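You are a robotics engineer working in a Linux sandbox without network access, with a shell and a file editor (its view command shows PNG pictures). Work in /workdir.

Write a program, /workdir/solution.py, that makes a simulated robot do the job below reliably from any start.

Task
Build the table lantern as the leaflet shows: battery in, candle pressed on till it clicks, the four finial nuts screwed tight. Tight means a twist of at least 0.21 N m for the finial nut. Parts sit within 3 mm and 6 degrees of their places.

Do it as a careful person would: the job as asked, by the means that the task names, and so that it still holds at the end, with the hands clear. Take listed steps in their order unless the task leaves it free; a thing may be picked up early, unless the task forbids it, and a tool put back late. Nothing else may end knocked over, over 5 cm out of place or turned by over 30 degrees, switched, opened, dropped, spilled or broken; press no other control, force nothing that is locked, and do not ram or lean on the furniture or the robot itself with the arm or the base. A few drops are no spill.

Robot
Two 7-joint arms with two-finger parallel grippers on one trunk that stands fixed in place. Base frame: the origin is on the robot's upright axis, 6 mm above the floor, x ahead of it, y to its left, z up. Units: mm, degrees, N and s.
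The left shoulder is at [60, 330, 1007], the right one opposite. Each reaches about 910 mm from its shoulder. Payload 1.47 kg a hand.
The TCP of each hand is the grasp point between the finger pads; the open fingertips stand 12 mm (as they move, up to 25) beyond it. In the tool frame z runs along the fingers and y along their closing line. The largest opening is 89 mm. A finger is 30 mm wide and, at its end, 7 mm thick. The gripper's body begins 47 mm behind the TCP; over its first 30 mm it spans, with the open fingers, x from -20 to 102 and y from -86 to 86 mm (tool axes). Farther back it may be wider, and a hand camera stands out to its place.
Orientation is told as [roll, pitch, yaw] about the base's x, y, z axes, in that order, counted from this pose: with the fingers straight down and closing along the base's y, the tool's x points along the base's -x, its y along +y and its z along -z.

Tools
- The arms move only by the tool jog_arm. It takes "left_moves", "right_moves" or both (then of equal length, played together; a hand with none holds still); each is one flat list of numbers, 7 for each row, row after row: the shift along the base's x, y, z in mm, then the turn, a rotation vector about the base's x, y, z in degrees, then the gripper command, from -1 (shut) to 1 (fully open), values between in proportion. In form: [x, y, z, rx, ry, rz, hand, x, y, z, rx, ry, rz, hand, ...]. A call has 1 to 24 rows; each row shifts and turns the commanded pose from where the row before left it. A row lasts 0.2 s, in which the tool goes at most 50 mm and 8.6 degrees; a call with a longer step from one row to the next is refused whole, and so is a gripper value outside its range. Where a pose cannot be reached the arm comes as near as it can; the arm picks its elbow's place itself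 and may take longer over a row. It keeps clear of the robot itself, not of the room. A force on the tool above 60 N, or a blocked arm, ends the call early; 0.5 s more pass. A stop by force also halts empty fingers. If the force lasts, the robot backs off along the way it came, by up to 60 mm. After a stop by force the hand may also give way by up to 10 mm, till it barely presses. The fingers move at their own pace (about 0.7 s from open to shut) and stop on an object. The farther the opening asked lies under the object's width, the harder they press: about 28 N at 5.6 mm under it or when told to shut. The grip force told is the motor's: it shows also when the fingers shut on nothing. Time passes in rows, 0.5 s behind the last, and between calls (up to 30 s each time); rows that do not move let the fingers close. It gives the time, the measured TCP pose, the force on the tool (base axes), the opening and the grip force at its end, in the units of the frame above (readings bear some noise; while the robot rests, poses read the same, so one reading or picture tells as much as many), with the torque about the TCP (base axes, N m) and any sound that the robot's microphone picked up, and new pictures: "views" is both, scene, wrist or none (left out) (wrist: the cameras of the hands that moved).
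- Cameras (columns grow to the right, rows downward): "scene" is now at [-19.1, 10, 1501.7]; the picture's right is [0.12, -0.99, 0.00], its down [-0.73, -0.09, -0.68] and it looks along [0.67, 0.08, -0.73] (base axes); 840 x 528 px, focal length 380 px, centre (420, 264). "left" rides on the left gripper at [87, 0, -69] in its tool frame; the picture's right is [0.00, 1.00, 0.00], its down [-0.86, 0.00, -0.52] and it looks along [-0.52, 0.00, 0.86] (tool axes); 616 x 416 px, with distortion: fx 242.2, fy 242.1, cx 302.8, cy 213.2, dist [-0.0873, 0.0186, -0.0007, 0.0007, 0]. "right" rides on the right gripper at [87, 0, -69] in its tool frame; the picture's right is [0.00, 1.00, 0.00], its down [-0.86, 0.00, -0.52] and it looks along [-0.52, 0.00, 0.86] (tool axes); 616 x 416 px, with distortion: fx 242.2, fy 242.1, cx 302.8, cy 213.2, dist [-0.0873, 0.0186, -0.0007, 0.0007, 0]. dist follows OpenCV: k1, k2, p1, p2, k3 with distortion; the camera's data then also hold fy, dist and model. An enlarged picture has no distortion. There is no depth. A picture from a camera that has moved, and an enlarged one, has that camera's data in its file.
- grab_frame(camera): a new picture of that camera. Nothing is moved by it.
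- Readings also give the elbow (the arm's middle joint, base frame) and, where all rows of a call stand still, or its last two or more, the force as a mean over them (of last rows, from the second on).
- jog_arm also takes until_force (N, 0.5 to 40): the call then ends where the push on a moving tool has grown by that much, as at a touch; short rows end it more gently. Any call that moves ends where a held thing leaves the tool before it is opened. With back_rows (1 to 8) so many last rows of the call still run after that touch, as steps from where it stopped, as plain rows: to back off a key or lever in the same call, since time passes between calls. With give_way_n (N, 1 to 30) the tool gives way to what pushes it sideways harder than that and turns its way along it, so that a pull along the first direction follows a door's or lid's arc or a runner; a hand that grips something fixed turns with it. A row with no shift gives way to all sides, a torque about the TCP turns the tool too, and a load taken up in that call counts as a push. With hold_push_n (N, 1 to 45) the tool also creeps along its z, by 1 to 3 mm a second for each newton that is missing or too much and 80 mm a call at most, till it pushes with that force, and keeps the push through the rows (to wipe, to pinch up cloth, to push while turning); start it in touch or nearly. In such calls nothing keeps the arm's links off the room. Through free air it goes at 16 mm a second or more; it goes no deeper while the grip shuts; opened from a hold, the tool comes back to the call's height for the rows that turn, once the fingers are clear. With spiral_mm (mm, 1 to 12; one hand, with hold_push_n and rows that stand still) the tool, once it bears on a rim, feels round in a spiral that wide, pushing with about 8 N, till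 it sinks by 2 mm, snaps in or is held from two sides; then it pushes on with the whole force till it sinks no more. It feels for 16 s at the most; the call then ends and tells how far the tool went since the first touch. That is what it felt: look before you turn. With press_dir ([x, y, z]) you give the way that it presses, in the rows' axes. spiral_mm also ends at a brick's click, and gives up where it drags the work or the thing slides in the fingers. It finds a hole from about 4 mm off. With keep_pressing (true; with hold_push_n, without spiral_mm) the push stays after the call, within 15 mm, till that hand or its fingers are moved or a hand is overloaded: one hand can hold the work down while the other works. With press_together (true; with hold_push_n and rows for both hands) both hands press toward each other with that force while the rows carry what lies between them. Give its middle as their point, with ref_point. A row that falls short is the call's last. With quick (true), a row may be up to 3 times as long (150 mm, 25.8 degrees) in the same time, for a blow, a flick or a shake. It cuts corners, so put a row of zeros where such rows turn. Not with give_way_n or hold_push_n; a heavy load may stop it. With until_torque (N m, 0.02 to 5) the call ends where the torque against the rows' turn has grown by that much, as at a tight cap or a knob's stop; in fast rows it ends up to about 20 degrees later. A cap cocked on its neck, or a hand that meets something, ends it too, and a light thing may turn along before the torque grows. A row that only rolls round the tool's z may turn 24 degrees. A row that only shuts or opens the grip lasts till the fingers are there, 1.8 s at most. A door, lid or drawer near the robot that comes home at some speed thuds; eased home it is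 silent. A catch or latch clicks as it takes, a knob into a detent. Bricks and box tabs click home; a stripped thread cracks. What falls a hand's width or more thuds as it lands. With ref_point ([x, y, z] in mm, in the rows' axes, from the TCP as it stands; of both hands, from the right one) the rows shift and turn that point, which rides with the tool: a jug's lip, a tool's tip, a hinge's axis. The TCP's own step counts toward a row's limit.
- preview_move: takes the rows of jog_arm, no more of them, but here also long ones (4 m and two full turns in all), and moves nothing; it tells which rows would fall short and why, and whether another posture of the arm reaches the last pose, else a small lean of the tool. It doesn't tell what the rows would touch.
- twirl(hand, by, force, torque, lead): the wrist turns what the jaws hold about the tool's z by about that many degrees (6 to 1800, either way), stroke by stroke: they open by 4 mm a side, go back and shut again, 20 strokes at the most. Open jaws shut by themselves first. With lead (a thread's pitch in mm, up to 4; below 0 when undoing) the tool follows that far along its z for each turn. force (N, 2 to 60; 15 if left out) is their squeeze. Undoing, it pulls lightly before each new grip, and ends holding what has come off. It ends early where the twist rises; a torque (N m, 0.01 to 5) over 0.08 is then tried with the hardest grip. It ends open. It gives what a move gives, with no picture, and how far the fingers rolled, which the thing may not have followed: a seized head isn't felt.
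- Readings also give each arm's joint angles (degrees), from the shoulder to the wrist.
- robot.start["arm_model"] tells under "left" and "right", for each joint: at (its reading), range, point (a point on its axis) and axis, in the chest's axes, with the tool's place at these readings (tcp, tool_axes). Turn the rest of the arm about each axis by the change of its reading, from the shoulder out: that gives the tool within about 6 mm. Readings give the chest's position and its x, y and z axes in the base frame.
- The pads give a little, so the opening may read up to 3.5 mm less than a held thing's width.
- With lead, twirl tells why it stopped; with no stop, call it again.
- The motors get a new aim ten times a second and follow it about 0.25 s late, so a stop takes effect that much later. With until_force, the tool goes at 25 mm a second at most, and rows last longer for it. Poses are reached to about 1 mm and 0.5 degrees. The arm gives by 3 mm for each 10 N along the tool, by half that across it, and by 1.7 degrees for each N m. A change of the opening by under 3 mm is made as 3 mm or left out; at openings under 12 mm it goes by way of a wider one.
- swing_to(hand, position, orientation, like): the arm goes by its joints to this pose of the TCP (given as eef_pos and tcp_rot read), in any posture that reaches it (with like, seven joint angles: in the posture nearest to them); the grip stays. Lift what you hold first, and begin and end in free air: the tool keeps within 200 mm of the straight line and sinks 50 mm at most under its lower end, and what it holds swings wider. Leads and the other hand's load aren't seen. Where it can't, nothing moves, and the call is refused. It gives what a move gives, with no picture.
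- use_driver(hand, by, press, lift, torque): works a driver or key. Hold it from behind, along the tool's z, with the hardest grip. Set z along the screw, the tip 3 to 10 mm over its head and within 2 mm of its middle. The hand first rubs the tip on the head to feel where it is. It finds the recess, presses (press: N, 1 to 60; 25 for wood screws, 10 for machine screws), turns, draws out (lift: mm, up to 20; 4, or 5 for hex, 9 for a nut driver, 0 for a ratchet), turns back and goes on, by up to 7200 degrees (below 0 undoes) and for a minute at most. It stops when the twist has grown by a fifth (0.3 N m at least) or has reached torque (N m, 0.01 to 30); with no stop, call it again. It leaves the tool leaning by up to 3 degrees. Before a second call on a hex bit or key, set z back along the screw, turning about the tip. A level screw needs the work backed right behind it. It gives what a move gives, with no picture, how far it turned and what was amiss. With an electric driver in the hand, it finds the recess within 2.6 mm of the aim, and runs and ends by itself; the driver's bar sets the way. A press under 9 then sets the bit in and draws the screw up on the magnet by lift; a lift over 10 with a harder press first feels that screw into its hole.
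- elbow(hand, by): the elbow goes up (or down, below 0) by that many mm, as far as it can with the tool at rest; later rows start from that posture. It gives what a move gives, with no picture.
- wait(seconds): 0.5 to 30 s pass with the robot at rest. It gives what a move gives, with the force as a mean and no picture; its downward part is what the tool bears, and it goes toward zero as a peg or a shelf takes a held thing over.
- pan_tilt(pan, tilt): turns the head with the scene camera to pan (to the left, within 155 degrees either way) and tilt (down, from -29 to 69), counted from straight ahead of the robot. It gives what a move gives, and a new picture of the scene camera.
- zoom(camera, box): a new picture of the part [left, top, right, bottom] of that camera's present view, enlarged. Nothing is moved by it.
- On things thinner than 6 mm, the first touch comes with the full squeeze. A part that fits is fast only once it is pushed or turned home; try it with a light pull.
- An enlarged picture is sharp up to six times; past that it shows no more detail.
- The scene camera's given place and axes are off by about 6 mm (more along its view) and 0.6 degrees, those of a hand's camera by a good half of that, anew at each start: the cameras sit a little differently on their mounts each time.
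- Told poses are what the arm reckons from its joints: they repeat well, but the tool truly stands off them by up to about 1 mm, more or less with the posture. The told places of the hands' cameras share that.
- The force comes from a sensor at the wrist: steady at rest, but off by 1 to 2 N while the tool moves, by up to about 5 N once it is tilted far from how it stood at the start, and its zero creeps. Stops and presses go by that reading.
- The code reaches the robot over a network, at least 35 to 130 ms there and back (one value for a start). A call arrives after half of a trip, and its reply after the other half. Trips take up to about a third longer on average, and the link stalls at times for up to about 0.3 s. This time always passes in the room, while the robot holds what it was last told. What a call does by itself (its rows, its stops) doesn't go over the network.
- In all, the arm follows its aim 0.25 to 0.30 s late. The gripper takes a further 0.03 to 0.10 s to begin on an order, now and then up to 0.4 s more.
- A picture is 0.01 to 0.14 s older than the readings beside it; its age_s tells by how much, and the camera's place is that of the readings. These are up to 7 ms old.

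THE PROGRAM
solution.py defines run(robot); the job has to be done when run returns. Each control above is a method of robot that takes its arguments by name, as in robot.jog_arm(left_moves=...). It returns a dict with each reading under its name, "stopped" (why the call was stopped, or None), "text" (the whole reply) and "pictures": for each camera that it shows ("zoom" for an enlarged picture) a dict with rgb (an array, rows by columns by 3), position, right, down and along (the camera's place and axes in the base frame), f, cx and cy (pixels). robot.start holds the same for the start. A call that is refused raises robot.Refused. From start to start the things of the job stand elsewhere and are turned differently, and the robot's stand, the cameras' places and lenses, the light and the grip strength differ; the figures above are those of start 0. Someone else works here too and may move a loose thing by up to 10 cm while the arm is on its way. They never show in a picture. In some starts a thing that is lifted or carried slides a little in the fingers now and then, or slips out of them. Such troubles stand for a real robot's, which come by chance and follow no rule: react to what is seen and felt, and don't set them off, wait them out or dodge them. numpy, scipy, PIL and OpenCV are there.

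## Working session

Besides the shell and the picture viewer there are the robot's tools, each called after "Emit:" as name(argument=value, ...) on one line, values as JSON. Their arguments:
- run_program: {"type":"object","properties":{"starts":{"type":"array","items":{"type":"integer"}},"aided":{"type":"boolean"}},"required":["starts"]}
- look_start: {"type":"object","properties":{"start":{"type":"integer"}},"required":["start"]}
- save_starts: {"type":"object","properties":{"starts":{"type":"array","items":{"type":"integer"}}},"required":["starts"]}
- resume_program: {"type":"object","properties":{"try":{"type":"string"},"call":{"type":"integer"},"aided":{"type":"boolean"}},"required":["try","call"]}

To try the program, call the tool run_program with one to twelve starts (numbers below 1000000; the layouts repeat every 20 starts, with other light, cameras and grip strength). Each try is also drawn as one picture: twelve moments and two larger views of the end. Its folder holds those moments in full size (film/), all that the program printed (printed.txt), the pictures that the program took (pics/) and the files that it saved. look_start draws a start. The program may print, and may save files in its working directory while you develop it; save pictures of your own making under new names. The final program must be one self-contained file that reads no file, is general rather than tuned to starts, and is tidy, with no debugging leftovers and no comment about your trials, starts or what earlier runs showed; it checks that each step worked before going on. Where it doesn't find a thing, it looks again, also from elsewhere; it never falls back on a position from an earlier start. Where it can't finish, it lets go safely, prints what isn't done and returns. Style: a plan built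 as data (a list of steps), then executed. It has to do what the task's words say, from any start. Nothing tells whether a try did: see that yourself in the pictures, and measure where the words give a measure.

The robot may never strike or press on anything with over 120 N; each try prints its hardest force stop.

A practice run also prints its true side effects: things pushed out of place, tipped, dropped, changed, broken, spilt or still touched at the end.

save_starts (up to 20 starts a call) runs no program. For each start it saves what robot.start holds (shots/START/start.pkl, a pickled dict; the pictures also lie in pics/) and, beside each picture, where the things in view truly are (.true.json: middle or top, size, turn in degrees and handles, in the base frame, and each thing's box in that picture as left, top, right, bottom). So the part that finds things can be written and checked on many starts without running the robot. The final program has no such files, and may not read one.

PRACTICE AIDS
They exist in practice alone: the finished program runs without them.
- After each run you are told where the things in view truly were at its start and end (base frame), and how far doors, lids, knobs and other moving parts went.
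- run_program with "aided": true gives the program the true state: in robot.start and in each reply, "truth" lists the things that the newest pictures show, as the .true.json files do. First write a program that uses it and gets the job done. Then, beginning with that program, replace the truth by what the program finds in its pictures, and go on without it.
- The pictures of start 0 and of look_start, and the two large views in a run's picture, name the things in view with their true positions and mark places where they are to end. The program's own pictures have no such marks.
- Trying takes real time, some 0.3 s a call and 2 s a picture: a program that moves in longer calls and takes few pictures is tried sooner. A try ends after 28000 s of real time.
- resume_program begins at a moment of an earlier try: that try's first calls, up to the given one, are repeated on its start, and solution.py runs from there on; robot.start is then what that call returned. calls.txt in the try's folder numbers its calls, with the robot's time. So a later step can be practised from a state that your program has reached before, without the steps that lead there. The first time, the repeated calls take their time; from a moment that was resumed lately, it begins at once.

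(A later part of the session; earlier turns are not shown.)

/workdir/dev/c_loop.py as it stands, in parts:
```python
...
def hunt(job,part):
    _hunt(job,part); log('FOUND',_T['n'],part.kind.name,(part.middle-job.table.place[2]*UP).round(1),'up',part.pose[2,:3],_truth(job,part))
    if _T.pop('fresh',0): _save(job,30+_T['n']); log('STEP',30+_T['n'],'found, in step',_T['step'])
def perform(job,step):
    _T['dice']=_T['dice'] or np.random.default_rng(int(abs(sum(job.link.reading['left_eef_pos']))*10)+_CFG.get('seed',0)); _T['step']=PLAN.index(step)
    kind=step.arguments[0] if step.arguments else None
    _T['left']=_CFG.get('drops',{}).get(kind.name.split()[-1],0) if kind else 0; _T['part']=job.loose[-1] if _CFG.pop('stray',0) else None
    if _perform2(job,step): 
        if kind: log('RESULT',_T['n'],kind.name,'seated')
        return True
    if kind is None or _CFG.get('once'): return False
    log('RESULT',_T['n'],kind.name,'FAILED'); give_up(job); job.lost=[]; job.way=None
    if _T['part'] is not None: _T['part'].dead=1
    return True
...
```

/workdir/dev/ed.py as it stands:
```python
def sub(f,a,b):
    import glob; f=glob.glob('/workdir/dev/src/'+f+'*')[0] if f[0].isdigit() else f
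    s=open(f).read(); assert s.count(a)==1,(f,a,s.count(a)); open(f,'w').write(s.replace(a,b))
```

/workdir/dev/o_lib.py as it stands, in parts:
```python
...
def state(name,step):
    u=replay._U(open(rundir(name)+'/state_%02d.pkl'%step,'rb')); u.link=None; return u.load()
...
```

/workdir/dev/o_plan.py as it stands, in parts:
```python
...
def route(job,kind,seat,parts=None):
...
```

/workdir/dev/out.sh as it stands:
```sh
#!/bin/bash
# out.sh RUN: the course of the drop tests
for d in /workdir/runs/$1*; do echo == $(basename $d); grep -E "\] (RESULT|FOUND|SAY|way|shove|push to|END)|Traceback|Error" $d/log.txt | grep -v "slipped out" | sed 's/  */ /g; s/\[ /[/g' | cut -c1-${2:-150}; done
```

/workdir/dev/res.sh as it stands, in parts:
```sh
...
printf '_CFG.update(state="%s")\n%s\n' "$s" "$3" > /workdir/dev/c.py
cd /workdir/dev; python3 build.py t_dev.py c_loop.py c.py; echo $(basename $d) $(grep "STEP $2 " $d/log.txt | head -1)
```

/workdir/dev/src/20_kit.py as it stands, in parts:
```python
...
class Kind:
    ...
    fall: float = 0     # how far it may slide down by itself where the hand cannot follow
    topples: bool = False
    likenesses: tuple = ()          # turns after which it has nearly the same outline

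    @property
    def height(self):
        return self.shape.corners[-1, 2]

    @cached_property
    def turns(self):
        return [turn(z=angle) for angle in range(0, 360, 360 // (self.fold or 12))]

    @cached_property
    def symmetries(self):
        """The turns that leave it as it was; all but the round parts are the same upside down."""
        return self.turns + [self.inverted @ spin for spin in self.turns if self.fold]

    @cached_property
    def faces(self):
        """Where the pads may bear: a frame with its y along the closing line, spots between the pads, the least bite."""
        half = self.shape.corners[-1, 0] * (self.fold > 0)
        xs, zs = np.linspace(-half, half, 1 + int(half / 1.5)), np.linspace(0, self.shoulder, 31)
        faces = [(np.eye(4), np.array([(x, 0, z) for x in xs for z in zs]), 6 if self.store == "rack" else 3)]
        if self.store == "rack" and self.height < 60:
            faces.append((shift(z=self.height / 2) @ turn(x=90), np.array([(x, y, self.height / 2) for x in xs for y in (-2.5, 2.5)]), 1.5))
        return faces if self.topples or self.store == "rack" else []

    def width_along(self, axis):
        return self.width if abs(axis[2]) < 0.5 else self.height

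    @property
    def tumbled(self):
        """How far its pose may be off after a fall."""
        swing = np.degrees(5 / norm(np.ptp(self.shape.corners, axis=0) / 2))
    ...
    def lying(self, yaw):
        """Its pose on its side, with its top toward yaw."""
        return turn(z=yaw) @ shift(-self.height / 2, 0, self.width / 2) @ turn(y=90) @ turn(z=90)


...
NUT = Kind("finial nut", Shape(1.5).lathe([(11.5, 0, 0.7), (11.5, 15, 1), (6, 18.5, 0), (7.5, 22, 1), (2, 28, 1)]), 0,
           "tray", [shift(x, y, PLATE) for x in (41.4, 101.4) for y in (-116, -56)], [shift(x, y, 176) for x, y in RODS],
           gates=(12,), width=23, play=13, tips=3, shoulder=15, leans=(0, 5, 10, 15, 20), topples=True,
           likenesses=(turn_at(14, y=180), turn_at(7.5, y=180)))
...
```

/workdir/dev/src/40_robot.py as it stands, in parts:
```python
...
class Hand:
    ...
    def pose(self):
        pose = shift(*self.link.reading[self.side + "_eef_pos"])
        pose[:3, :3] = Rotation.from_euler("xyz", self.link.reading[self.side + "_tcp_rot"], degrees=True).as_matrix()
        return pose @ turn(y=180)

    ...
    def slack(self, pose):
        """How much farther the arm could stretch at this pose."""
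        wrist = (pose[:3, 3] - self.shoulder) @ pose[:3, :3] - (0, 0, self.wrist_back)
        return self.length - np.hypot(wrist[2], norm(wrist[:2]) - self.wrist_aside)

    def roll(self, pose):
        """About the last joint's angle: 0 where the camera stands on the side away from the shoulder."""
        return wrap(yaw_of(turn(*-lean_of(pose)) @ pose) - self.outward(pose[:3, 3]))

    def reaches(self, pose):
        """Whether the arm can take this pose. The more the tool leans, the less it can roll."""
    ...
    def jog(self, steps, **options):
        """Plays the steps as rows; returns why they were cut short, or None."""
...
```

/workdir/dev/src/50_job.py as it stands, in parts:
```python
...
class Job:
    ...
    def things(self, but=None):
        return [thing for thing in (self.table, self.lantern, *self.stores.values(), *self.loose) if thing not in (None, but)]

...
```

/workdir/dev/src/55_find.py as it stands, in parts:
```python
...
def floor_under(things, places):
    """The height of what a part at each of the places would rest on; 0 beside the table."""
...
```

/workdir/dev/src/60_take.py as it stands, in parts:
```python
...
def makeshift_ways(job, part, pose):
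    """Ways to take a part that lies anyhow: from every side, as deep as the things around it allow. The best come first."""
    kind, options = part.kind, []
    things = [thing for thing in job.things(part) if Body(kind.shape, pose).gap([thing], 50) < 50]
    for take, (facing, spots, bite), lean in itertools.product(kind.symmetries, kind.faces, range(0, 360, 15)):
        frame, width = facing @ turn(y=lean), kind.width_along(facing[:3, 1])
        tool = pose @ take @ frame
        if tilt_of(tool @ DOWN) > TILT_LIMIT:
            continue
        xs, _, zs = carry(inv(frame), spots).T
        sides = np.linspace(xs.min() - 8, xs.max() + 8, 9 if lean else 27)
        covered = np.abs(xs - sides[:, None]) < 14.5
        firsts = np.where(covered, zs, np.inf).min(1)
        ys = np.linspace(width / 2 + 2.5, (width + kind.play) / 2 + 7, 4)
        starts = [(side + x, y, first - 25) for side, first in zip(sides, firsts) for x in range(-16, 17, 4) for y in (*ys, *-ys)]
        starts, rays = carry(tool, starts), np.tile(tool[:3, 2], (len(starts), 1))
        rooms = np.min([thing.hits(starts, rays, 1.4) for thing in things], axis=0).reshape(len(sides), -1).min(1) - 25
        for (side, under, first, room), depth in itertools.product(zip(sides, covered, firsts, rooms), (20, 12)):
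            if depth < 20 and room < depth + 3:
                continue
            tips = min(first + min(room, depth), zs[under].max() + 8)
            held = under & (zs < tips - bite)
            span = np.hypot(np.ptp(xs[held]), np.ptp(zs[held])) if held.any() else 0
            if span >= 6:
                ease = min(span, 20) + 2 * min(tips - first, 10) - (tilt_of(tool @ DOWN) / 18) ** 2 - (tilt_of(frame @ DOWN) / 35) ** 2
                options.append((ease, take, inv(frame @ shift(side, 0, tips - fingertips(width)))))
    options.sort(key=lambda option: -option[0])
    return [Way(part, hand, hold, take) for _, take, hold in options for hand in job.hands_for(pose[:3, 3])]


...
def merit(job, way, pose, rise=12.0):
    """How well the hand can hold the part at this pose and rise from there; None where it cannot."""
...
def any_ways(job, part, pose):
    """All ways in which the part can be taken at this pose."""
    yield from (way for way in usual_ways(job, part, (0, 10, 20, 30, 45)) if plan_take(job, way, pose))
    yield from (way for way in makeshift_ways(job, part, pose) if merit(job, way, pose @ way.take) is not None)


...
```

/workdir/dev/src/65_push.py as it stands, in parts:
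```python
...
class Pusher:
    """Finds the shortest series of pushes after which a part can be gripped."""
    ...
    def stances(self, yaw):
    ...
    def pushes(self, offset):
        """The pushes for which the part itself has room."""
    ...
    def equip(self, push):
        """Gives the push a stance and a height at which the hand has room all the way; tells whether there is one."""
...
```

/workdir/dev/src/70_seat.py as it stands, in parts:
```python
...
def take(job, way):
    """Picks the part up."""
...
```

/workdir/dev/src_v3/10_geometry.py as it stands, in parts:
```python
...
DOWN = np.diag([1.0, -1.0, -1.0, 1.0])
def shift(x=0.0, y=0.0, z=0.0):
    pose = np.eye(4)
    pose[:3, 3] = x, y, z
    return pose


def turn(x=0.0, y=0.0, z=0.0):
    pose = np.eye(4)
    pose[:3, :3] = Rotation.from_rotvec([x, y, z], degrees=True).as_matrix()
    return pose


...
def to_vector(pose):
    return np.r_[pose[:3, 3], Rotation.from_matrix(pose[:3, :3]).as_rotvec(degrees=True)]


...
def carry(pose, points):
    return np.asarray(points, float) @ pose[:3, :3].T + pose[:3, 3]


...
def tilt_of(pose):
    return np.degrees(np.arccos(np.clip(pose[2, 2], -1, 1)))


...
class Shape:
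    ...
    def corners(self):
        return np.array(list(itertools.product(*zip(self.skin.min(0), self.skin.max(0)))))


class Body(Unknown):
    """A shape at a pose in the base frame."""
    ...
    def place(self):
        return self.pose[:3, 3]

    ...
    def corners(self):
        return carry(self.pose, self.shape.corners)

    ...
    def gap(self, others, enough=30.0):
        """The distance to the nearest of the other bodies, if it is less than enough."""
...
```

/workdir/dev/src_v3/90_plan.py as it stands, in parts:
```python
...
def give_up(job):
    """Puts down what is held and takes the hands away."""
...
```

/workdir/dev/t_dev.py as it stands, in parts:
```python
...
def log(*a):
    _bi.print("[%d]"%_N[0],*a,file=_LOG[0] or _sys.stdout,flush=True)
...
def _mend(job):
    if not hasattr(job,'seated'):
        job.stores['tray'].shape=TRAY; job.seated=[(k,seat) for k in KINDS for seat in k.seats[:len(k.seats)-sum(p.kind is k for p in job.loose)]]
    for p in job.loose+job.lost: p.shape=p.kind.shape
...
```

```bash
cd /workdir/dev; ./out.sh 054_start6 | grep -E "FOUND|RESULT|SAY" | cut -c1-130 | awk '/nut/' | uniq -f1 | head -50; cat o_plan.py; cat o_lib.py | head -60; grep -n "force" /workdir/runs/054_start7/log.txt | grep -v until_force | grep -i -E "60|above" | cut -c1-200 | head -5
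```

```text
[1001] FOUND 3 finial nut [885.8 81. 11.5] up [1. -0. 0.] 
[1001] SAY finial nut 1 tight: the finial nut lies where it cannot be gripped
[1039] FOUND 3 finial nut [885.6 81.1 11.5] up [1. -0. 0.] 
[1039] SAY finial nut 1 tight: the finial nut lies where it cannot be gripped
[1077] FOUND 3 finial nut [885.6 81.2 11.5] up [1. 0. 0.] 
[1077] SAY finial nut 1 tight: the finial nut lies where it cannot be gripped
[1111] FOUND 3 finial nut [885.9 81.3 11.5] up [1. -0. 0.] 
[1111] SAY finial nut 1 tight: the finial nut lies where it cannot be gripped
[1149] FOUND 3 finial nut [885.7 81.2 11.5] up [1. -0. 0.] 
[1149] SAY finial nut 1 tight: the finial nut lies where it cannot be gripped
[1195] FOUND 3 finial nut [885.8 81.2 11.5] up [1. -0. 0.] 
[1195] SAY finial nut 1 tight: the finial nut lies where it cannot be gripped
[1233] FOUND 3 finial nut [885.7 81.1 11.5] up [1. -0. 0.] 
[1233] SAY finial nut 1 tight: the finial nut lies where it cannot be gripped
[1233] RESULT 3 finial nut FAILED
[1282] FOUND 4 finial nut [663.7 247. 22.1] up [1. -0. 0.] 
[1317] RESULT 4 finial nut regained
[1396] FOUND 5 finial nut [885.8 81. 11.5] up [1. 0. 0.] 
[1396] SAY finial nut 2 tight: the finial nut lies where it cannot be gripped
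[1435] FOUND 5 finial nut [885.6 81.1 11.5] up [1. 0. 0.] 
[1435] SAY finial nut 2 tight: the finial nut lies where it cannot be gripped
[1473] FOUND 5 finial nut [885.5 81.1 11.5] up [1. 0. 0.] 
[1473] SAY finial nut 2 tight: the finial nut lies where it cannot be gripped
[1511] FOUND 5 finial nut [885.6 81.1 11.5] up [1. -0. 0.] 
[1511] SAY finial nut 2 tight: the finial nut lies where it cannot be gripped
[1553] FOUND 5 finial nut [885.6 81.1 11.5] up [1. -0. 0.] 
[1553] SAY finial nut 2 tight: the finial nut lies where it cannot be gripped
[1595] FOUND 5 finial nut [885.6 81.2 11.5] up [1. -0. 0.] 
[1595] SAY finial nut 2 tight: the finial nut lies where it cannot be gripped
[1595] RESULT 5 finial nut FAILED
[1645] FOUND 6 finial nut [622.6 36.6 188.7] up [1. -0. 0.] 
[1692] RESULT 6 finial nut regained
[1780] FOUND 7 finial nut [885.5 80.9 11.5] up [1. -0. 0.] 
[1780] SAY finial nut 3 tight: the finial nut lies where it cannot be gripped
[1819] FOUND 7 finial nut [885.5 81.1 11.5] up [1. -0. 0.] 
[1819] SAY finial nut 3 tight: the finial nut lies where it cannot be gripped
[1857] FOUND 7 finial nut [885.5 81.2 11.5] up [1. 0. 0.] 
[1857] SAY finial nut 3 tight: the finial nut lies where it cannot be gripped
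[1899] FOUND 7 finial nut [885.7 81. 11.5] up [1. 0. 0.] 
[1899] SAY finial nut 3 tight: the finial nut lies where it cannot be gripped
[1937] FOUND 7 finial nut [885.6 81.3 11.5] up [1. -0. 0.] 
[1937] SAY finial nut 3 tight: the finial nut lies where it cannot be gripped
[1979] FOUND 7 finial nut [885.8 81.5 11.5] up [1. -0. 0.] 
[1979] SAY finial nut 3 tight: the finial nut lies where it cannot be gripped
[1979] RESULT 7 finial nut FAILED
[2029] FOUND 8 finial nut [763.9 268.6 24.6] up [0. 0. 1.] 
[2041] RESULT 8 finial nut regained
[2075] FOUND 9 finial nut [854. 247.7 11.5] up [1. 0. 0.] 
[2136] RESULT 9 finial nut regained
[2170] FOUND 10 finial nut [721.2 378.3 24.6] up [-0. 0. 1.] 
# offline: plans all grasps on the true layouts
import replay; from replay import *
import pickle,json,time
def make(k,edge=500,yaw0=0):
    class R: start=pickle.load(open('../shots/%d/start.pkl'%k,'rb'))
    job=Job(R); T={}
    for f in glob.glob('../shots/%d/pics/*.true.json'%k):
        for t in json.load(open(f))['things']: T.setdefault(t['name'],[]).append(t)
    z=T['lantern base'][0]['foot_top_z'][0]; job.table=Body(TABLE,upright(edge,10,z))
    for n,kind in (('top frame',FRAME),('lantern roof',ROOF),('lantern battery',BATTERY)):
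        if n in T: t=T[n][0]; tray=upright(*t['centre'][:2],z,t['yaw']+90)@shift(*-kind.homes[0][:2,3]); break
    bs=[(t,62) for t in T.get('skirt board',[])]+[(t,-62) for t in T.get('lattice panel',[])]
    ps=np.array([(turn(z=-(t['yaw']+90))@shift(*t['centre']))[:2,3]-(0,y) for t,y in bs]); yaw=bs[0][0]['yaw']+90
    rack=turn(z=yaw)@shift(ps[:,0].min()+75,ps[:,1].mean(),z)
    job.stores={'tray':Body(TRAY,tray),'rack':Body(RACK,rack)}
    job.lantern=Body(BASE,choose_workplace(job)@upright(6,0,0,yaw0))
    job.loose=[Part(kind,job.stores[kind.store].pose@h) for kind in KINDS for h in kind.homes]
    return job
def tag(way): return way.hand.side[0]+'%d%s%s'%(round(tilt_of(way.hold@DOWN)),'t%d'%round(tilt_of(way.take)) if 1<tilt_of(way.take)<9 else '','f%d'%way.fall if way.fall else '')+('x' if way.width==36 else '')+('' if way.part.stands else '[tilt %.0f roll %.0f]'%(tilt_of(way.part.pose@way.take@inv(way.hold)@DOWN),way.hand.roll(way.part.pose@way.take@inv(way.hold))))
def route(job,kind,seat,parts=None):
    o=''
    parts=parts or [p for p in job.loose if p.kind is kind]
    for _ in range(12):
        way=choose_way(job,parts,seat)
        if way is None:
            part=parts[0]
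            P=Pusher(job,part); p=P.first_push()
            if p is None: return o+'FAIL',part
            o+='%s%s%d(%.0f@%.0f h%.0f t%.0f)'%('rear%d'%p.side if p.side else 'push',p.stance.hand.side[0],p.stance.opening,p.length,p.yaw,p.height-job.table.place[2],tilt_of(p.stance.tool@DOWN))
            off=p.length*p.toward; part.pose=p.reared if p.side else shift(*off+P.relief.lifts(P.below,[off])[0]*UP)@part.pose; continue
        o+=tag(way)
        if way.put is not None: return o,way.part
        s,p=plan_rest(job,way,free_spots(job,way.part,True),seat) or plan_rest(job,way,free_spots(job,way.part,False),seat); t=p@inv(way.hold)
        o+='>(%d,%d%s%s)'%(*s[:2,3],'' if s[2,2]>.5 else ' lying','' if tilt_of(t@DOWN)<31 else ' tilt %.0f roll %.0f'%(tilt_of(t@DOWN),way.hand.roll(t))); way.part.pose=s
    return o+'LOOP',parts[0]
if __name__=='__main__':
  for k in map(int,sys.argv[2:]):
    job=make(k,float(sys.argv[1])); out=[]; t=time.time()
    for kind in KINDS:
        o=kind.name.split()[-1][:4]+':'
        for seat in kind.seats:
            r,part=route(job,kind,seat); o+=r
            job.loose.remove(part)
            if kind is NUT:
                hold=inv(shift(z=3)@DOWN@shift(z=-fingertips(36)))
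                o+='/'+''.join(h.side[0].upper() for h in job.hands if any(merit(job,Way(part,h,hold),job.lantern.pose@seat@shift(z=6)@s,4) is not None for s in kind.turns))
            o+=' '; job.lantern.shape=Shape().include(job.lantern.shape).include(kind.shape,seat)
        out.append(o)
    log(k,job.lantern.place[:2].round(),' '.join(out),'%.0fs'%(time.time()-t))
import replay; from replay import *
def state(name,step):
    u=replay._U(open(rundir(name)+'/state_%02d.pkl'%step,'rb')); u.link=None; return u.load()
def ortho(view,pose,xr,yr,s,tick=20):
    xs,ys=np.meshgrid(np.arange(*xr,1/s),np.arange(yr[1],yr[0],-1/s))
    px=view.pixels(carry(pose,np.stack([xs,ys,0*xs],-1))).astype(np.float32)
    im=cv2.remap((255*(view.rgb/255)**0.7).astype(np.uint8),px,None,cv2.INTER_CUBIC)
    for x in range(xr[0],xr[1],tick): cv2.putText(im,str(x),(int((x-xr[0])*s),22),0,0.35,(0,255,0)); cv2.line(im,(int((x-xr[0])*s),0),(int((x-xr[0])*s),10),(0,255,0))
    for y in range(yr[0],yr[1],tick): cv2.putText(im,str(y),(12,int((yr[1]-y)*s)),0,0.35,(0,255,0)); cv2.line(im,(0,int((yr[1]-y)*s)),(10,int((yr[1]-y)*s)),(0,255,0))
    return im
211:[242]   . jog_a l 2 [-0.6  0.5 -2. ]  t 342.3 [573.3, 22.4, 825.5] [0.5, 0.5, 179.0] F [-0.4, 0.0, 0.6] w 0.0 stops so far: 1, the hardest at 60 N | STOP 2 (left hand): the force on the tool passe
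1111:[1196]   . twirl l 1 [0. 0. 0.] {'by': 1800, 'force': 20, 'torque': 0.12, 'lead': 1.0} t 1673.1 [623.2, -29.7, 957.3] [-0.4, 0.1, -1.5] F [1.2, -0.6, -0.5] w 34.4 stops so far: 1, the hardest at 
1112:[1197]   . twirl l 1 [0. 0. 0.] {'by': 1800, 'force': 20, 'torque': 0.12, 'lead': 1.0} t 1741.8 [623.3, -30.2, 953.7] [0.7, 0.2, -22.2] F [1.1, -0.1, -0.4] w 34.4 stops so far: 1, the hardest at 
1113:[1198]   . twirl l 1 [0. 0. 0.] {'by': 1800, 'force': 20, 'torque': 0.12, 'lead': 1.0} t 1760.7 [623.4, -30.2, 953.5] [-0.3, -0.5, 151.6] F [1.2, -0.2, -0.5] w 34.4 stops so far: 1, the hardest a
1295:[1427]   . twirl l 1 [0. 0. 0.] {'by': 1800, 'force': 20, 'torque': 0.12, 'lead': 1.0} t 2115.4 [625.5, 73.9, 956.6] [0.1, 0.2, -21.5] F [0.5, -0.5, -1.0] w 34.4 stops so far: 1, the hardest at 6
```

```bash
cd /workdir/dev; cat c.py; cat build.py; cat > o_nut.py <<'EOF'
import replay; from o_lib import *
import time
replay._PICS[0]=False
run,step=sys.argv[1].split(':')
job=state(run,int(step))[1]; replay._mend(job); replay._JOB[0]=job
part=job.loose[-1]
w=lambda *a: sys.stdout.write(' '.join(map(str,a))+'\n')
w('part',to_vector(part.pose).round(1),'axis',part.pose[:3,2].round(2),'lantern',to_vector(job.lantern.pose).round(1),[to_vector(s.pose).round(0) for s in job.stores.values()],'table',job.table.place.round())
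P=Pusher(job,part)
for p in P.pushes(np.zeros(3)):
    ok=P.equip(p); w(round(p.yaw),p.length,ok,len(P.stances(p.yaw)))
EOF
export OMP_NUM_THREADS=1; (python3 o_nut.py 054_start7:41 | awk '{printf "%s; ",$0}' | cut -c1-1800 ; echo) ; (python3 o_nut.py 054_start6:33 | awk '{printf "%s; ",$0}' | cut -c1-1800; echo)
```

```text
_CFG.update(drops={'frame':2,'nut':3,'roof':2}); ATTEMPTS=8
"""python3 build.py [tail.py ...]: concatenates src/* (and dev tails) into solution.py"""
import glob,sys,os
here=os.path.dirname(os.path.abspath(__file__))
parts=[open(f).read().strip('\n') for f in sorted(glob.glob(here+'/src/*.py'))]
parts+=[open(os.path.join(here,f)).read().strip('\n') for f in sys.argv[1:]]
open(here+'/../solution.py','w').write('\n\n\n'.join(parts)+'\n')
compile(open(here+'/../solution.py').read(),'solution.py','exec')
print('built',sum(p.count('\n')+3 for p in parts),'lines')
part [665.   85.1 749.    0.    0.   73.6] axis [ 0. -0.  1.] lantern [572.3  23.3 749.2   0.   -0.   -1.1] [array([669., 343., 749.,   0.,  -0.,   8.]), array([ 665., -227.,  749.,   -0.,    0.,  -11.])] table [485.  12. 749.]; 8 90.0 False 80; 8 60 False 80; 8 30 False 80; 8 15 False 80; 98 90.0 False 70; 98 60 False 70; 98 30 False 70; 98 15 False 70; 278 90.0 False 77; 278 60 False 77; 278 30 False 77; 278 15 True 77; -11 90.0 False 70; -11 60 False 70; -11 30 False 70; -11 15 False 70; 79 90.0 False 70; 79 60 False 70; 79 30 False 70; 79 15 False 70; 259 40.0 False 70; 259 30 True 70; 259 15 True 70; -1 90.0 False 70; -1 60 False 70; -1 30 False 70; -1 15 False 70; 44 90.0 False 60; 44 60 False 60; 44 30 False 60; 44 15 False 60; 89 90.0 False 71; 89 60 False 71; 89 30 False 71; 89 15 False 71; 269 90.0 False 70; 269 60 False 70; 269 30 True 70; 269 15 True 70; 314 90.0 False 66; 314 60 False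 66; 314 30 False 66; 314 15 False 66; 

part [ 873.1   75.2  756.5 -113.8  -24.7 -113.8] axis [0.91 0.41 0.  ] lantern [581.3  10.5 744.9   0.   -0.    1.2] [array([666., 324., 746.,  -0.,  -0.,  -0.]), array([ 654., -283.,  745.,   -0.,   -0.,    2.])] table [492.  15. 745.]; 0 90.0 False 69; 0 60 False 69; 0 30 False 69; 0 15 True 69; 90 90.0 False 61; 90 60 False 61; 90 30 False 61; 90 15 False 61; 180 90.0 False 68; 180 60 False 68; 180 30 False 68; 180 15 False 68; 270 90.0 False 70; 270 60 False 70; 270 30 False 70; 270 15 False 70; 2 90.0 False 69; 2 60 False 69; 2 30 False 69; 2 15 False 69; 92 90.0 False 60; 92 60 False 60; 92 30 False 60; 92 15 False 60; 182 90.0 False 60; 182 60 False 60; 182 30 False 60; 182 15 False 60; 272 90.0 False 69; 272 60 False 69; 272 30 False 69; 272 15 False 69; 1 90.0 False 69; 1 60 False 69; 1 30 False 69; 1 15 False 69; 46 90.0 False 60; 46 60 False 60; 46 30 True 60; 46 15 True 60; 91 90.0 False 60; 91 60 False 60; 91 30 False 60; 91 15 False 60; 136 90.0 False 69; 136 60 False 69; 136 30 False 69; 136 15 False 69; 181 90.0 False 60; 181 60 False 60; 181 30 False 60; 181 15 False 60; 226 90.0 False 70; 226 60 False 70; 226 30 False 70; 226 15 False 70; 271 90.0 False 69; 271 60 False 69; 271 30 False 69; 271 15 False 69; 316 90.0 False 69; 316 60 False 69; 316 30 True 69; 316 15 True 69; 
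```

```bash
cd /workdir/dev; cat > o_mc.py <<'EOF'
# offline: recovery plans for a round part dropped at random places.  o_mc.py RUN:STATE seed count [only indices]
import replay; from o_lib import *; from o_plan import route
import time
replay._PICS[0]=False
run,step=sys.argv[1].split(':'); dice=np.random.default_rng(int(sys.argv[2])); only=list(map(int,sys.argv[4:]))
for n in range(int(sys.argv[3])):
    job=state(run,int(step))[1]; replay._mend(job); replay._JOB[0]=job; replay._LOG[0]=open('/dev/null','w')
    part=job.loose[-1]; kind=part.kind
    job.loose=[p for p in job.loose if p is part or min(norm(p.place-(job.stores[p.kind.store].pose@h)[:3,3]) for h in p.kind.homes)<8]
    for h in job.hands: h.failures=[]
    while True:
        xy=dice.normal((730,170),(110,130)); yaw=dice.uniform(0,360); up=dice.random()<0.4
        pose=shift(*xy,job.table.place[2])@(np.eye(4) if up else kind.lying(yaw))
        fl=floor_under(job.things(part),carry(pose,kind.shape.skin))
        if np.ptp(fl)>1 or not 0<=fl[0]-job.table.place[2]+2<15: continue
        part.pose=shift(z=fl[0]-job.table.place[2])@pose
        if Body(kind.shape,shift(z=2)@part.pose).gap(job.things(part),2)>0.5: break
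    if only and n not in only: continue
    t=time.time(); desc='%d %s %s'%(n,xy.round(),'up' if up else 'yaw %d'%yaw)
    try: r=route(job,kind,kind.seats[0],[part])[0]
    except Exception as e:
        import traceback; r=traceback.format_exc()[-600:]
    sys.stdout.write('%s: %s %.0fs\n'%(desc,r,time.time()-t)); sys.stdout.flush()
EOF
export OMP_NUM_THREADS=1; (timeout 560 python3 o_mc.py 054_start7:41 1 40 > /tmp/mc1.txt &) ; timeout 560 python3 o_mc.py 054_start6:33 2 40 > /tmp/mc2.txt; sleep 3; wc -l /tmp/mc?.txt; grep -h -E "FAIL|LOOP|Error" /tmp/mc?.txt | cut -c1-200
```

```text
  40 /tmp/mc1.txt
  40 /tmp/mc2.txt
  80 total
5 [673. -44.] yaw 22: FAIL 18s
18 [864. 220.] yaw 70: FAIL 27s
22 [898. -28.] yaw 131: FAIL 5s
23 [1010.   40.] up: FAIL 5s
30 [667.  17.] up: FAIL 8s
38 [935.  44.] yaw 278: FAIL 5s
9 [991. 206.] up: FAIL 6s
16 [830. 254.] yaw 75: FAIL 27s
20 [671.  -5.] yaw 217: FAIL 7s
31 [898. 266.] yaw 97: FAIL 29s
```

```bash
cd /workdir/dev; python3 - <<'EOF'
from ed import sub
sub('20','''        if self.store == "rack" and self.height < 60:
            faces.append((shift(z=self.height / 2) @ turn(x=90), np.array([(x, y, self.height / 2) for x in xs for y in (-2.5, 2.5)]), 1.5))
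''','''        if self.height < 60:
            ends = np.array([(x, y, self.height / 2) for x in (xs if self.fold else (-2.5, 2.5)) for y in (-2.5, 2.5)])
            faces.append((shift(z=self.height / 2) @ turn(x=90), ends, 1.5 if self.fold else 4))
''')
sub('40','''            self.jog([np.r_[0.25 * push[:2], -2, 0, 0, 0], np.zeros(6)])''','''            self.jog([np.r_[0.25 * push[:2], -1.2 if push[2] > 40 else -2, 0, 0, 0], np.zeros(6)])''')
EOF
python3 build.py t_dev.py; export OMP_NUM_THREADS=1; (timeout 560 python3 o_mc.py 054_start7:41 1 40 > /tmp/mc1.txt &) ; timeout 560 python3 o_mc.py 054_start6:33 2 40 > /tmp/mc2.txt; sleep 3; wc -l /tmp/mc?.txt; grep -h -E "FAIL|LOOP|Error" /tmp/mc?.txt | cut -c1-200; grep -h -E "^(18|22|38|16|31) " /tmp/mc?.txt | cut -c1-260
```

```text
built 2430 lines
  40 /tmp/mc1.txt
  34 /tmp/mc2.txt
  74 total
5 [673. -44.] yaw 22: FAIL 23s
18 [864. 220.] yaw 70: FAIL 51s
22 [898. -28.] yaw 131: FAIL 5s
23 [1010.   40.] up: FAIL 6s
30 [667.  17.] up: FAIL 10s
38 [935.  44.] yaw 278: FAIL 6s
9 [991. 206.] up: FAIL 6s
16 [830. 254.] yaw 75: FAIL 52s
20 [671.  -5.] yaw 217: FAIL 7s
31 [898. 266.] yaw 97: FAIL 52s
16 [715. 174.] yaw 261: l105[tilt 15 roll -85]>(526,174 tilt 80 roll 22)l0 2s
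18 [864. 220.] yaw 70: FAIL 51s
22 [898. -28.] yaw 131: FAIL 5s
31 [784. 191.] yaw 109: l75[tilt 15 roll 121]>(726,178 lying)l105[tilt 15 roll -73]>(526,174 tilt 80 roll 22)l0 14s
38 [935.  44.] yaw 278: FAIL 6s
16 [830. 254.] yaw 75: FAIL 52s
18 [713.  44.] up: l0>(720,100)l5 1s
22 [641. 242.] up: l5 0s
31 [898. 266.] yaw 97: FAIL 52s
```

```bash
cd /workdir/dev; cat > o_nut.py <<'EOF'
import replay; from o_lib import *
import time,collections
replay._PICS[0]=False
run,step=sys.argv[1].split(':')
job=state(run,int(step))[1]; replay._mend(job); replay._JOB[0]=job
part=job.loose[-1]; kind=part.kind
x,y,yaw=map(float,sys.argv[2:5]); part.pose=shift(x,y,job.table.place[2])@kind.lying(yaw)
w=lambda *a: sys.stdout.write(' '.join(map(str,a))+'\n')
w(len(kind.faces),len(NUT.faces),kind is NUT)
ways=makeshift_ways(job,part,part.pose); w(len(ways),collections.Counter(round(x.width) for x in ways))
c=collections.Counter(); best=[]
for way in ways:
    if way.hand.side!='left': continue
    tool=part.pose@way.take@inv(way.hold)
    best.append((round(way.hand.slack(tool)),round(way.width),round(tilt_of(tool@DOWN)),round(way.hand.roll(tool)),way.hand.reaches(tool),merit(job,way,part.pose@way.take)))
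for b in sorted(set(best),key=lambda b:-b[0])[:14]: w(b)
w(sum(1 for _ in any_ways(job,part,part.pose)))
EOF
export OMP_NUM_THREADS=1; python3 o_nut.py 054_start6:33 830 254 75;  python3 o_nut.py 054_start6:33 898 266 97
```

```text
2 2 True
542 Counter({28: 542})
(107, 28, 60, 171, np.False_, None)
(104, 28, 60, 171, np.False_, None)
(97, 28, 45, 171, np.False_, None)
(94, 28, 45, 171, np.False_, None)
(93, 28, 45, 171, np.False_, None)
(63, 28, 30, 171, np.False_, None)
(62, 28, 30, 171, np.False_, None)
(61, 28, 30, 171, np.False_, None)
(60, 28, 30, 171, np.False_, None)
(59, 28, 30, 171, np.False_, None)
(58, 28, 30, 171, np.False_, None)
(10, 28, 15, 171, np.False_, None)
(7, 28, 15, 171, False, None)
(5, 28, 15, 171, False, None)
0
2 2 True
1546 Counter({28: 1280, 23: 266})
(48, 28, 90, -168, np.False_, None)
(47, 28, 90, -168, np.False_, None)
(46, 28, 90, -168, np.False_, None)
(45, 28, 90, -168, np.False_, None)
(45, 28, 60, -168, np.False_, None)
(44, 28, 90, -168, np.False_, None)
(44, 28, 60, -168, np.False_, None)
(44, 28, 75, -168, np.False_, None)
(43, 28, 60, -169, np.False_, None)
(42, 28, 60, -169, np.False_, None)
(42, 28, 75, -168, np.False_, None)
(41, 28, 60, -169, np.False_, None)
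(41, 28, 75, -168, np.False_, None)
(41, 28, 75, -169, np.False_, None)
0
```

```bash
cd /workdir/dev; python3 - <<'EOF'
from ed import sub
import re
s=open('src/20_kit.py').read()
a=s.index('    @cached_property\n    def faces'); b=s.index('    def width_along')
s=s[:a]+'''    @cached_property
    def faces(self):
        """Where the pads may bear: a turn of the part, a frame with its y along the closing line, spots between the pads
        and the least bite. Short parts can also be held by their ends."""
        if not (self.topples or self.store == "rack"):
            return []
        half = self.shape.corners[-1, 0] * (self.fold > 0)
        xs, zs = np.linspace(-half, half, 1 + int(half / 1.5)), np.linspace(0, self.shoulder, 31)
        sides = np.array([(x, 0, z) for x in xs for z in zs])
        ends = np.array([(x, y, self.height / 2) for x in (xs if self.fold else (-2.5, 2.5)) for y in (-2.5, 2.5)])
        faces = [(spin, np.eye(4), sides, 6 if self.store == "rack" else 3) for spin in self.symmetries]
        if self.height < 60 and self.fold:
            faces += [(spin, shift(z=self.height / 2) @ turn(x=90), ends, 1.5) for spin in self.symmetries]
        elif self.height < 60:
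            faces += [(np.eye(4), shift(z=self.height / 2) @ turn(x=angle), ends, 4) for angle in (90, -90)]
        return faces

'''+s[b:]
open('src/20_kit.py','w').write(s)
sub('60','for take, (facing, spots, bite), lean in itertools.product(kind.symmetries, kind.faces, range(0, 360, 15)):','for (take, facing, spots, bite), lean in itertools.product(kind.faces, range(0, 360, 15)):')
EOF
python3 build.py t_dev.py; export OMP_NUM_THREADS=1; (timeout 560 python3 o_mc.py 054_start7:41 1 40 > /tmp/mc1.txt &) ; timeout 560 python3 o_mc.py 054_start6:33 2 40 > /tmp/mc2.txt; sleep 3; wc -l /tmp/mc?.txt; grep -h -E "FAIL|LOOP|Error" /tmp/mc?.txt | cut -c1-200; grep -h -E "^(18|22|38|16|31) " /tmp/mc?.txt | cut -c1-260
```

```text
built 2436 lines
  40 /tmp/mc1.txt
  40 /tmp/mc2.txt
  80 total
5 [673. -44.] yaw 22: FAIL 17s
22 [898. -28.] yaw 131: FAIL 5s
23 [1010.   40.] up: FAIL 5s
30 [667.  17.] up: FAIL 9s
38 [935.  44.] yaw 278: FAIL 5s
9 [991. 206.] up: FAIL 6s
20 [671.  -5.] yaw 217: FAIL 7s
16 [715. 174.] yaw 261: l105[tilt 15 roll -85]>(526,174 tilt 80 roll 22)l0 1s
18 [864. 220.] yaw 70: l90[tilt 30 roll -12]>(738,225 lying)l90[tilt 0 roll 12]>(502,253 tilt 65 roll -106)l0 18s
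22 [898. -28.] yaw 131: FAIL 5s
31 [784. 191.] yaw 109: l75[tilt 15 roll 121]>(726,178 lying)l105[tilt 15 roll -73]>(526,174 tilt 80 roll 22)l0 13s
38 [935.  44.] yaw 278: FAIL 5s
16 [830. 254.] yaw 75: l90[tilt 15 roll -9]>(731,201 lying)l75[tilt 15 roll 13]>(616,258 tilt 50 roll -51)l5 27s
18 [713.  44.] up: l0>(720,100)l5 2s
22 [641. 242.] up: l5 0s
31 [898. 266.] yaw 97: l90[tilt 45 roll 12]>(731,201 lying)l75[tilt 15 roll 13]>(616,258 tilt 50 roll -51)l5 28s
38 [809. 107.] up: l20 0s
```

```bash
cd /workdir/dev; python3 - <<'EOF'
s=open('c_loop.py').read()
s=s.replace("""give_up(job); job.lost=[]; job.way=None""","""give_up(job); job.loose+=[p for p in job.lost if getattr(p,'found',0)]; job.lost=[]; job.way=None""")
s=s.replace("""    _hunt(job,part); log(""","""    part.found=0; _hunt(job,part); part.found=1; log(""")
open('c_loop.py','w').write(s)
EOF
echo "_CFG.update(drops={'board':1,'panel':1},until=16); ATTEMPTS=4" > c.py; python3 build.py t_dev.py c_loop.py c.py
```

```text
built 2480 lines
```

Emit:
run_program(starts=[8,9])

```text
start 8: the program ran to its end; ended at 4547 s after 2887 calls; force stops 0; side effects: none; picture: runs/055_start8/film.png
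truly, at the start (base frame, mm): lantern base middle [744.0, 46.0, 830.0], turned -79.0 degrees; lantern battery middle [746.0, 350.0, 756.0], turned -83.0 degrees; grooved post middle [598.0, 286.0, 815.0], turned -83.0 degrees; skirt board middle [604.0, -227.0, 763.0], turned -93.0 degrees; lattice panel middle [597.0, -351.0, 795.0], turned -93.0 degrees; grooved post middle [606.0, 221.0, 815.0], turned -83.0 degrees; skirt board middle [654.0, -229.0, 763.0], turned -93.0 degrees; lattice panel middle [647.0, -353.0, 795.0], turned -93.0 degrees; grooved post middle [533.0, 278.0, 815.0], turned -83.0 degrees; skirt board middle [704.0, -232.0, 763.0], turned -93.0 degrees; lattice panel middle [697.0, -356.0, 795.0], turned -93.0 degrees; grooved post middle [541.0, 213.0, 815.0], turned -83.0 degrees; skirt board middle [754.0, -235.0, 763.0], turned -93.0 degrees; lattice panel middle [747.0, -358.0, 795.0], turned -93.0 degrees; top frame middle [564.0, 390.0, 758.0], turned -83.0 degrees; lantern roof middle [710.0, 433.0, 767.0], turned -83.0 degrees
truly, at the end (base frame, mm): lantern base middle [564.0, 11.0, 830.0], turned -90.0 degrees; grooved post middle [512.0, 64.0, 831.0], turned -90.0 degrees; skirt board middle [615.0, 12.0, 783.0], turned -90.0 degrees; lattice panel middle [638.0, -625.0, 795.0], turned -91.0 degrees; grooved post middle [511.0, -40.0, 831.0], turned -89.0 degrees; lattice panel middle [646.0, -639.0, 795.0], turned -91.0 degrees; grooved post middle [616.0, 63.0, 831.0], turned -91.0 degrees; skirt board middle [563.0, -40.0, 783.0], turned 0.0 degrees; lattice panel middle [565.0, 64.0, 851.0], turned 179.0 degrees; grooved post middle [615.0, -41.0, 831.0], turned -92.0 degrees; skirt board middle [508.0, -217.0,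 738.0], turned 49.0 degrees; lattice panel middle [666.0, -404.0, 738.0], turned 179.0 degrees; top frame middle [564.0, 390.0, 758.0], turned -83.0 degrees; lantern roof middle [710.0, 433.0, 767.0], turned -83.0 degrees; electric candle middle [564.0, 11.0, 805.0], turned -90.0 degrees; finial nut middle [680.0, 271.0, 760.0], turned -83.0 degrees

start 9: the program ran to its end; ended at 5222 s after 2812 calls; force stops 0; side effects: lantern panel0 on the floor; lantern skirt2 on the floor; picture: runs/055_start9/film.png
truly, at the start (base frame, mm): lantern base middle [800.0, 96.0, 827.0], turned -88.0 degrees; lantern battery middle [775.0, 392.0, 753.0], turned -86.0 degrees; grooved post middle [624.0, 336.0, 813.0], turned -86.0 degrees; skirt board middle [584.0, -206.0, 761.0], turned -79.0 degrees; lattice panel middle [609.0, -327.0, 792.0], turned -79.0 degrees; grooved post middle [628.0, 272.0, 813.0], turned -86.0 degrees; skirt board middle [633.0, -196.0, 761.0], turned -79.0 degrees; lattice panel middle [658.0, -317.0, 792.0], turned -79.0 degrees; grooved post middle [559.0, 332.0, 813.0], turned -86.0 degrees; skirt board middle [682.0, -186.0, 761.0], turned -79.0 degrees; lattice panel middle [707.0, -307.0, 792.0], turned -79.0 degrees; grooved post middle [563.0, 267.0, 813.0], turned -86.0 degrees; skirt board middle [731.0, -176.0, 761.0], turned -79.0 degrees; lattice panel middle [756.0, -297.0, 792.0], turned -79.0 degrees; top frame middle [596.0, 443.0, 756.0], turned -86.0 degrees; lantern roof middle [744.0, 477.0, 765.0], turned -86.0 degrees
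truly, at the end (base frame, mm): lantern base middle [578.0, 16.0, 827.0], turned -88.0 degrees; lantern battery middle [578.0, 16.0, 774.0], turned -87.0 degrees; grooved post middle [525.0, 66.0, 829.0], turned -88.0 degrees; skirt board middle [630.0, 18.0, 781.0], turned 91.0 degrees; grooved post middle [528.0, -38.0, 829.0], turned -88.0 degrees; skirt board middle [577.0, 68.0, 781.0], turned 2.0 degrees; lattice panel middle [546.0, -362.0, 792.0], turned -68.0 degrees; grooved post middle [628.0, 70.0, 829.0], turned -90.0 degrees; skirt board middle [382.0, -195.0, -5.0], turned -32.0 degrees; lattice panel middle [555.0, -362.0, 792.0], turned -68.0 degrees; grooved post middle [631.0, -34.0, 829.0], turned -88.0 degrees; skirt board middle [604.0, -250.0, 751.0], turned -68.0 degrees; lattice panel middle [601.0, -344.0, 792.0], turned -68.0 degrees; top frame middle [596.0, 443.0, 756.0], turned -86.0 degrees; lantern roof middle [744.0, 477.0, 765.0], turned -86.0 degrees; electric candle middle [578.0, 16.0, 802.0], turned -20.0 degrees
```

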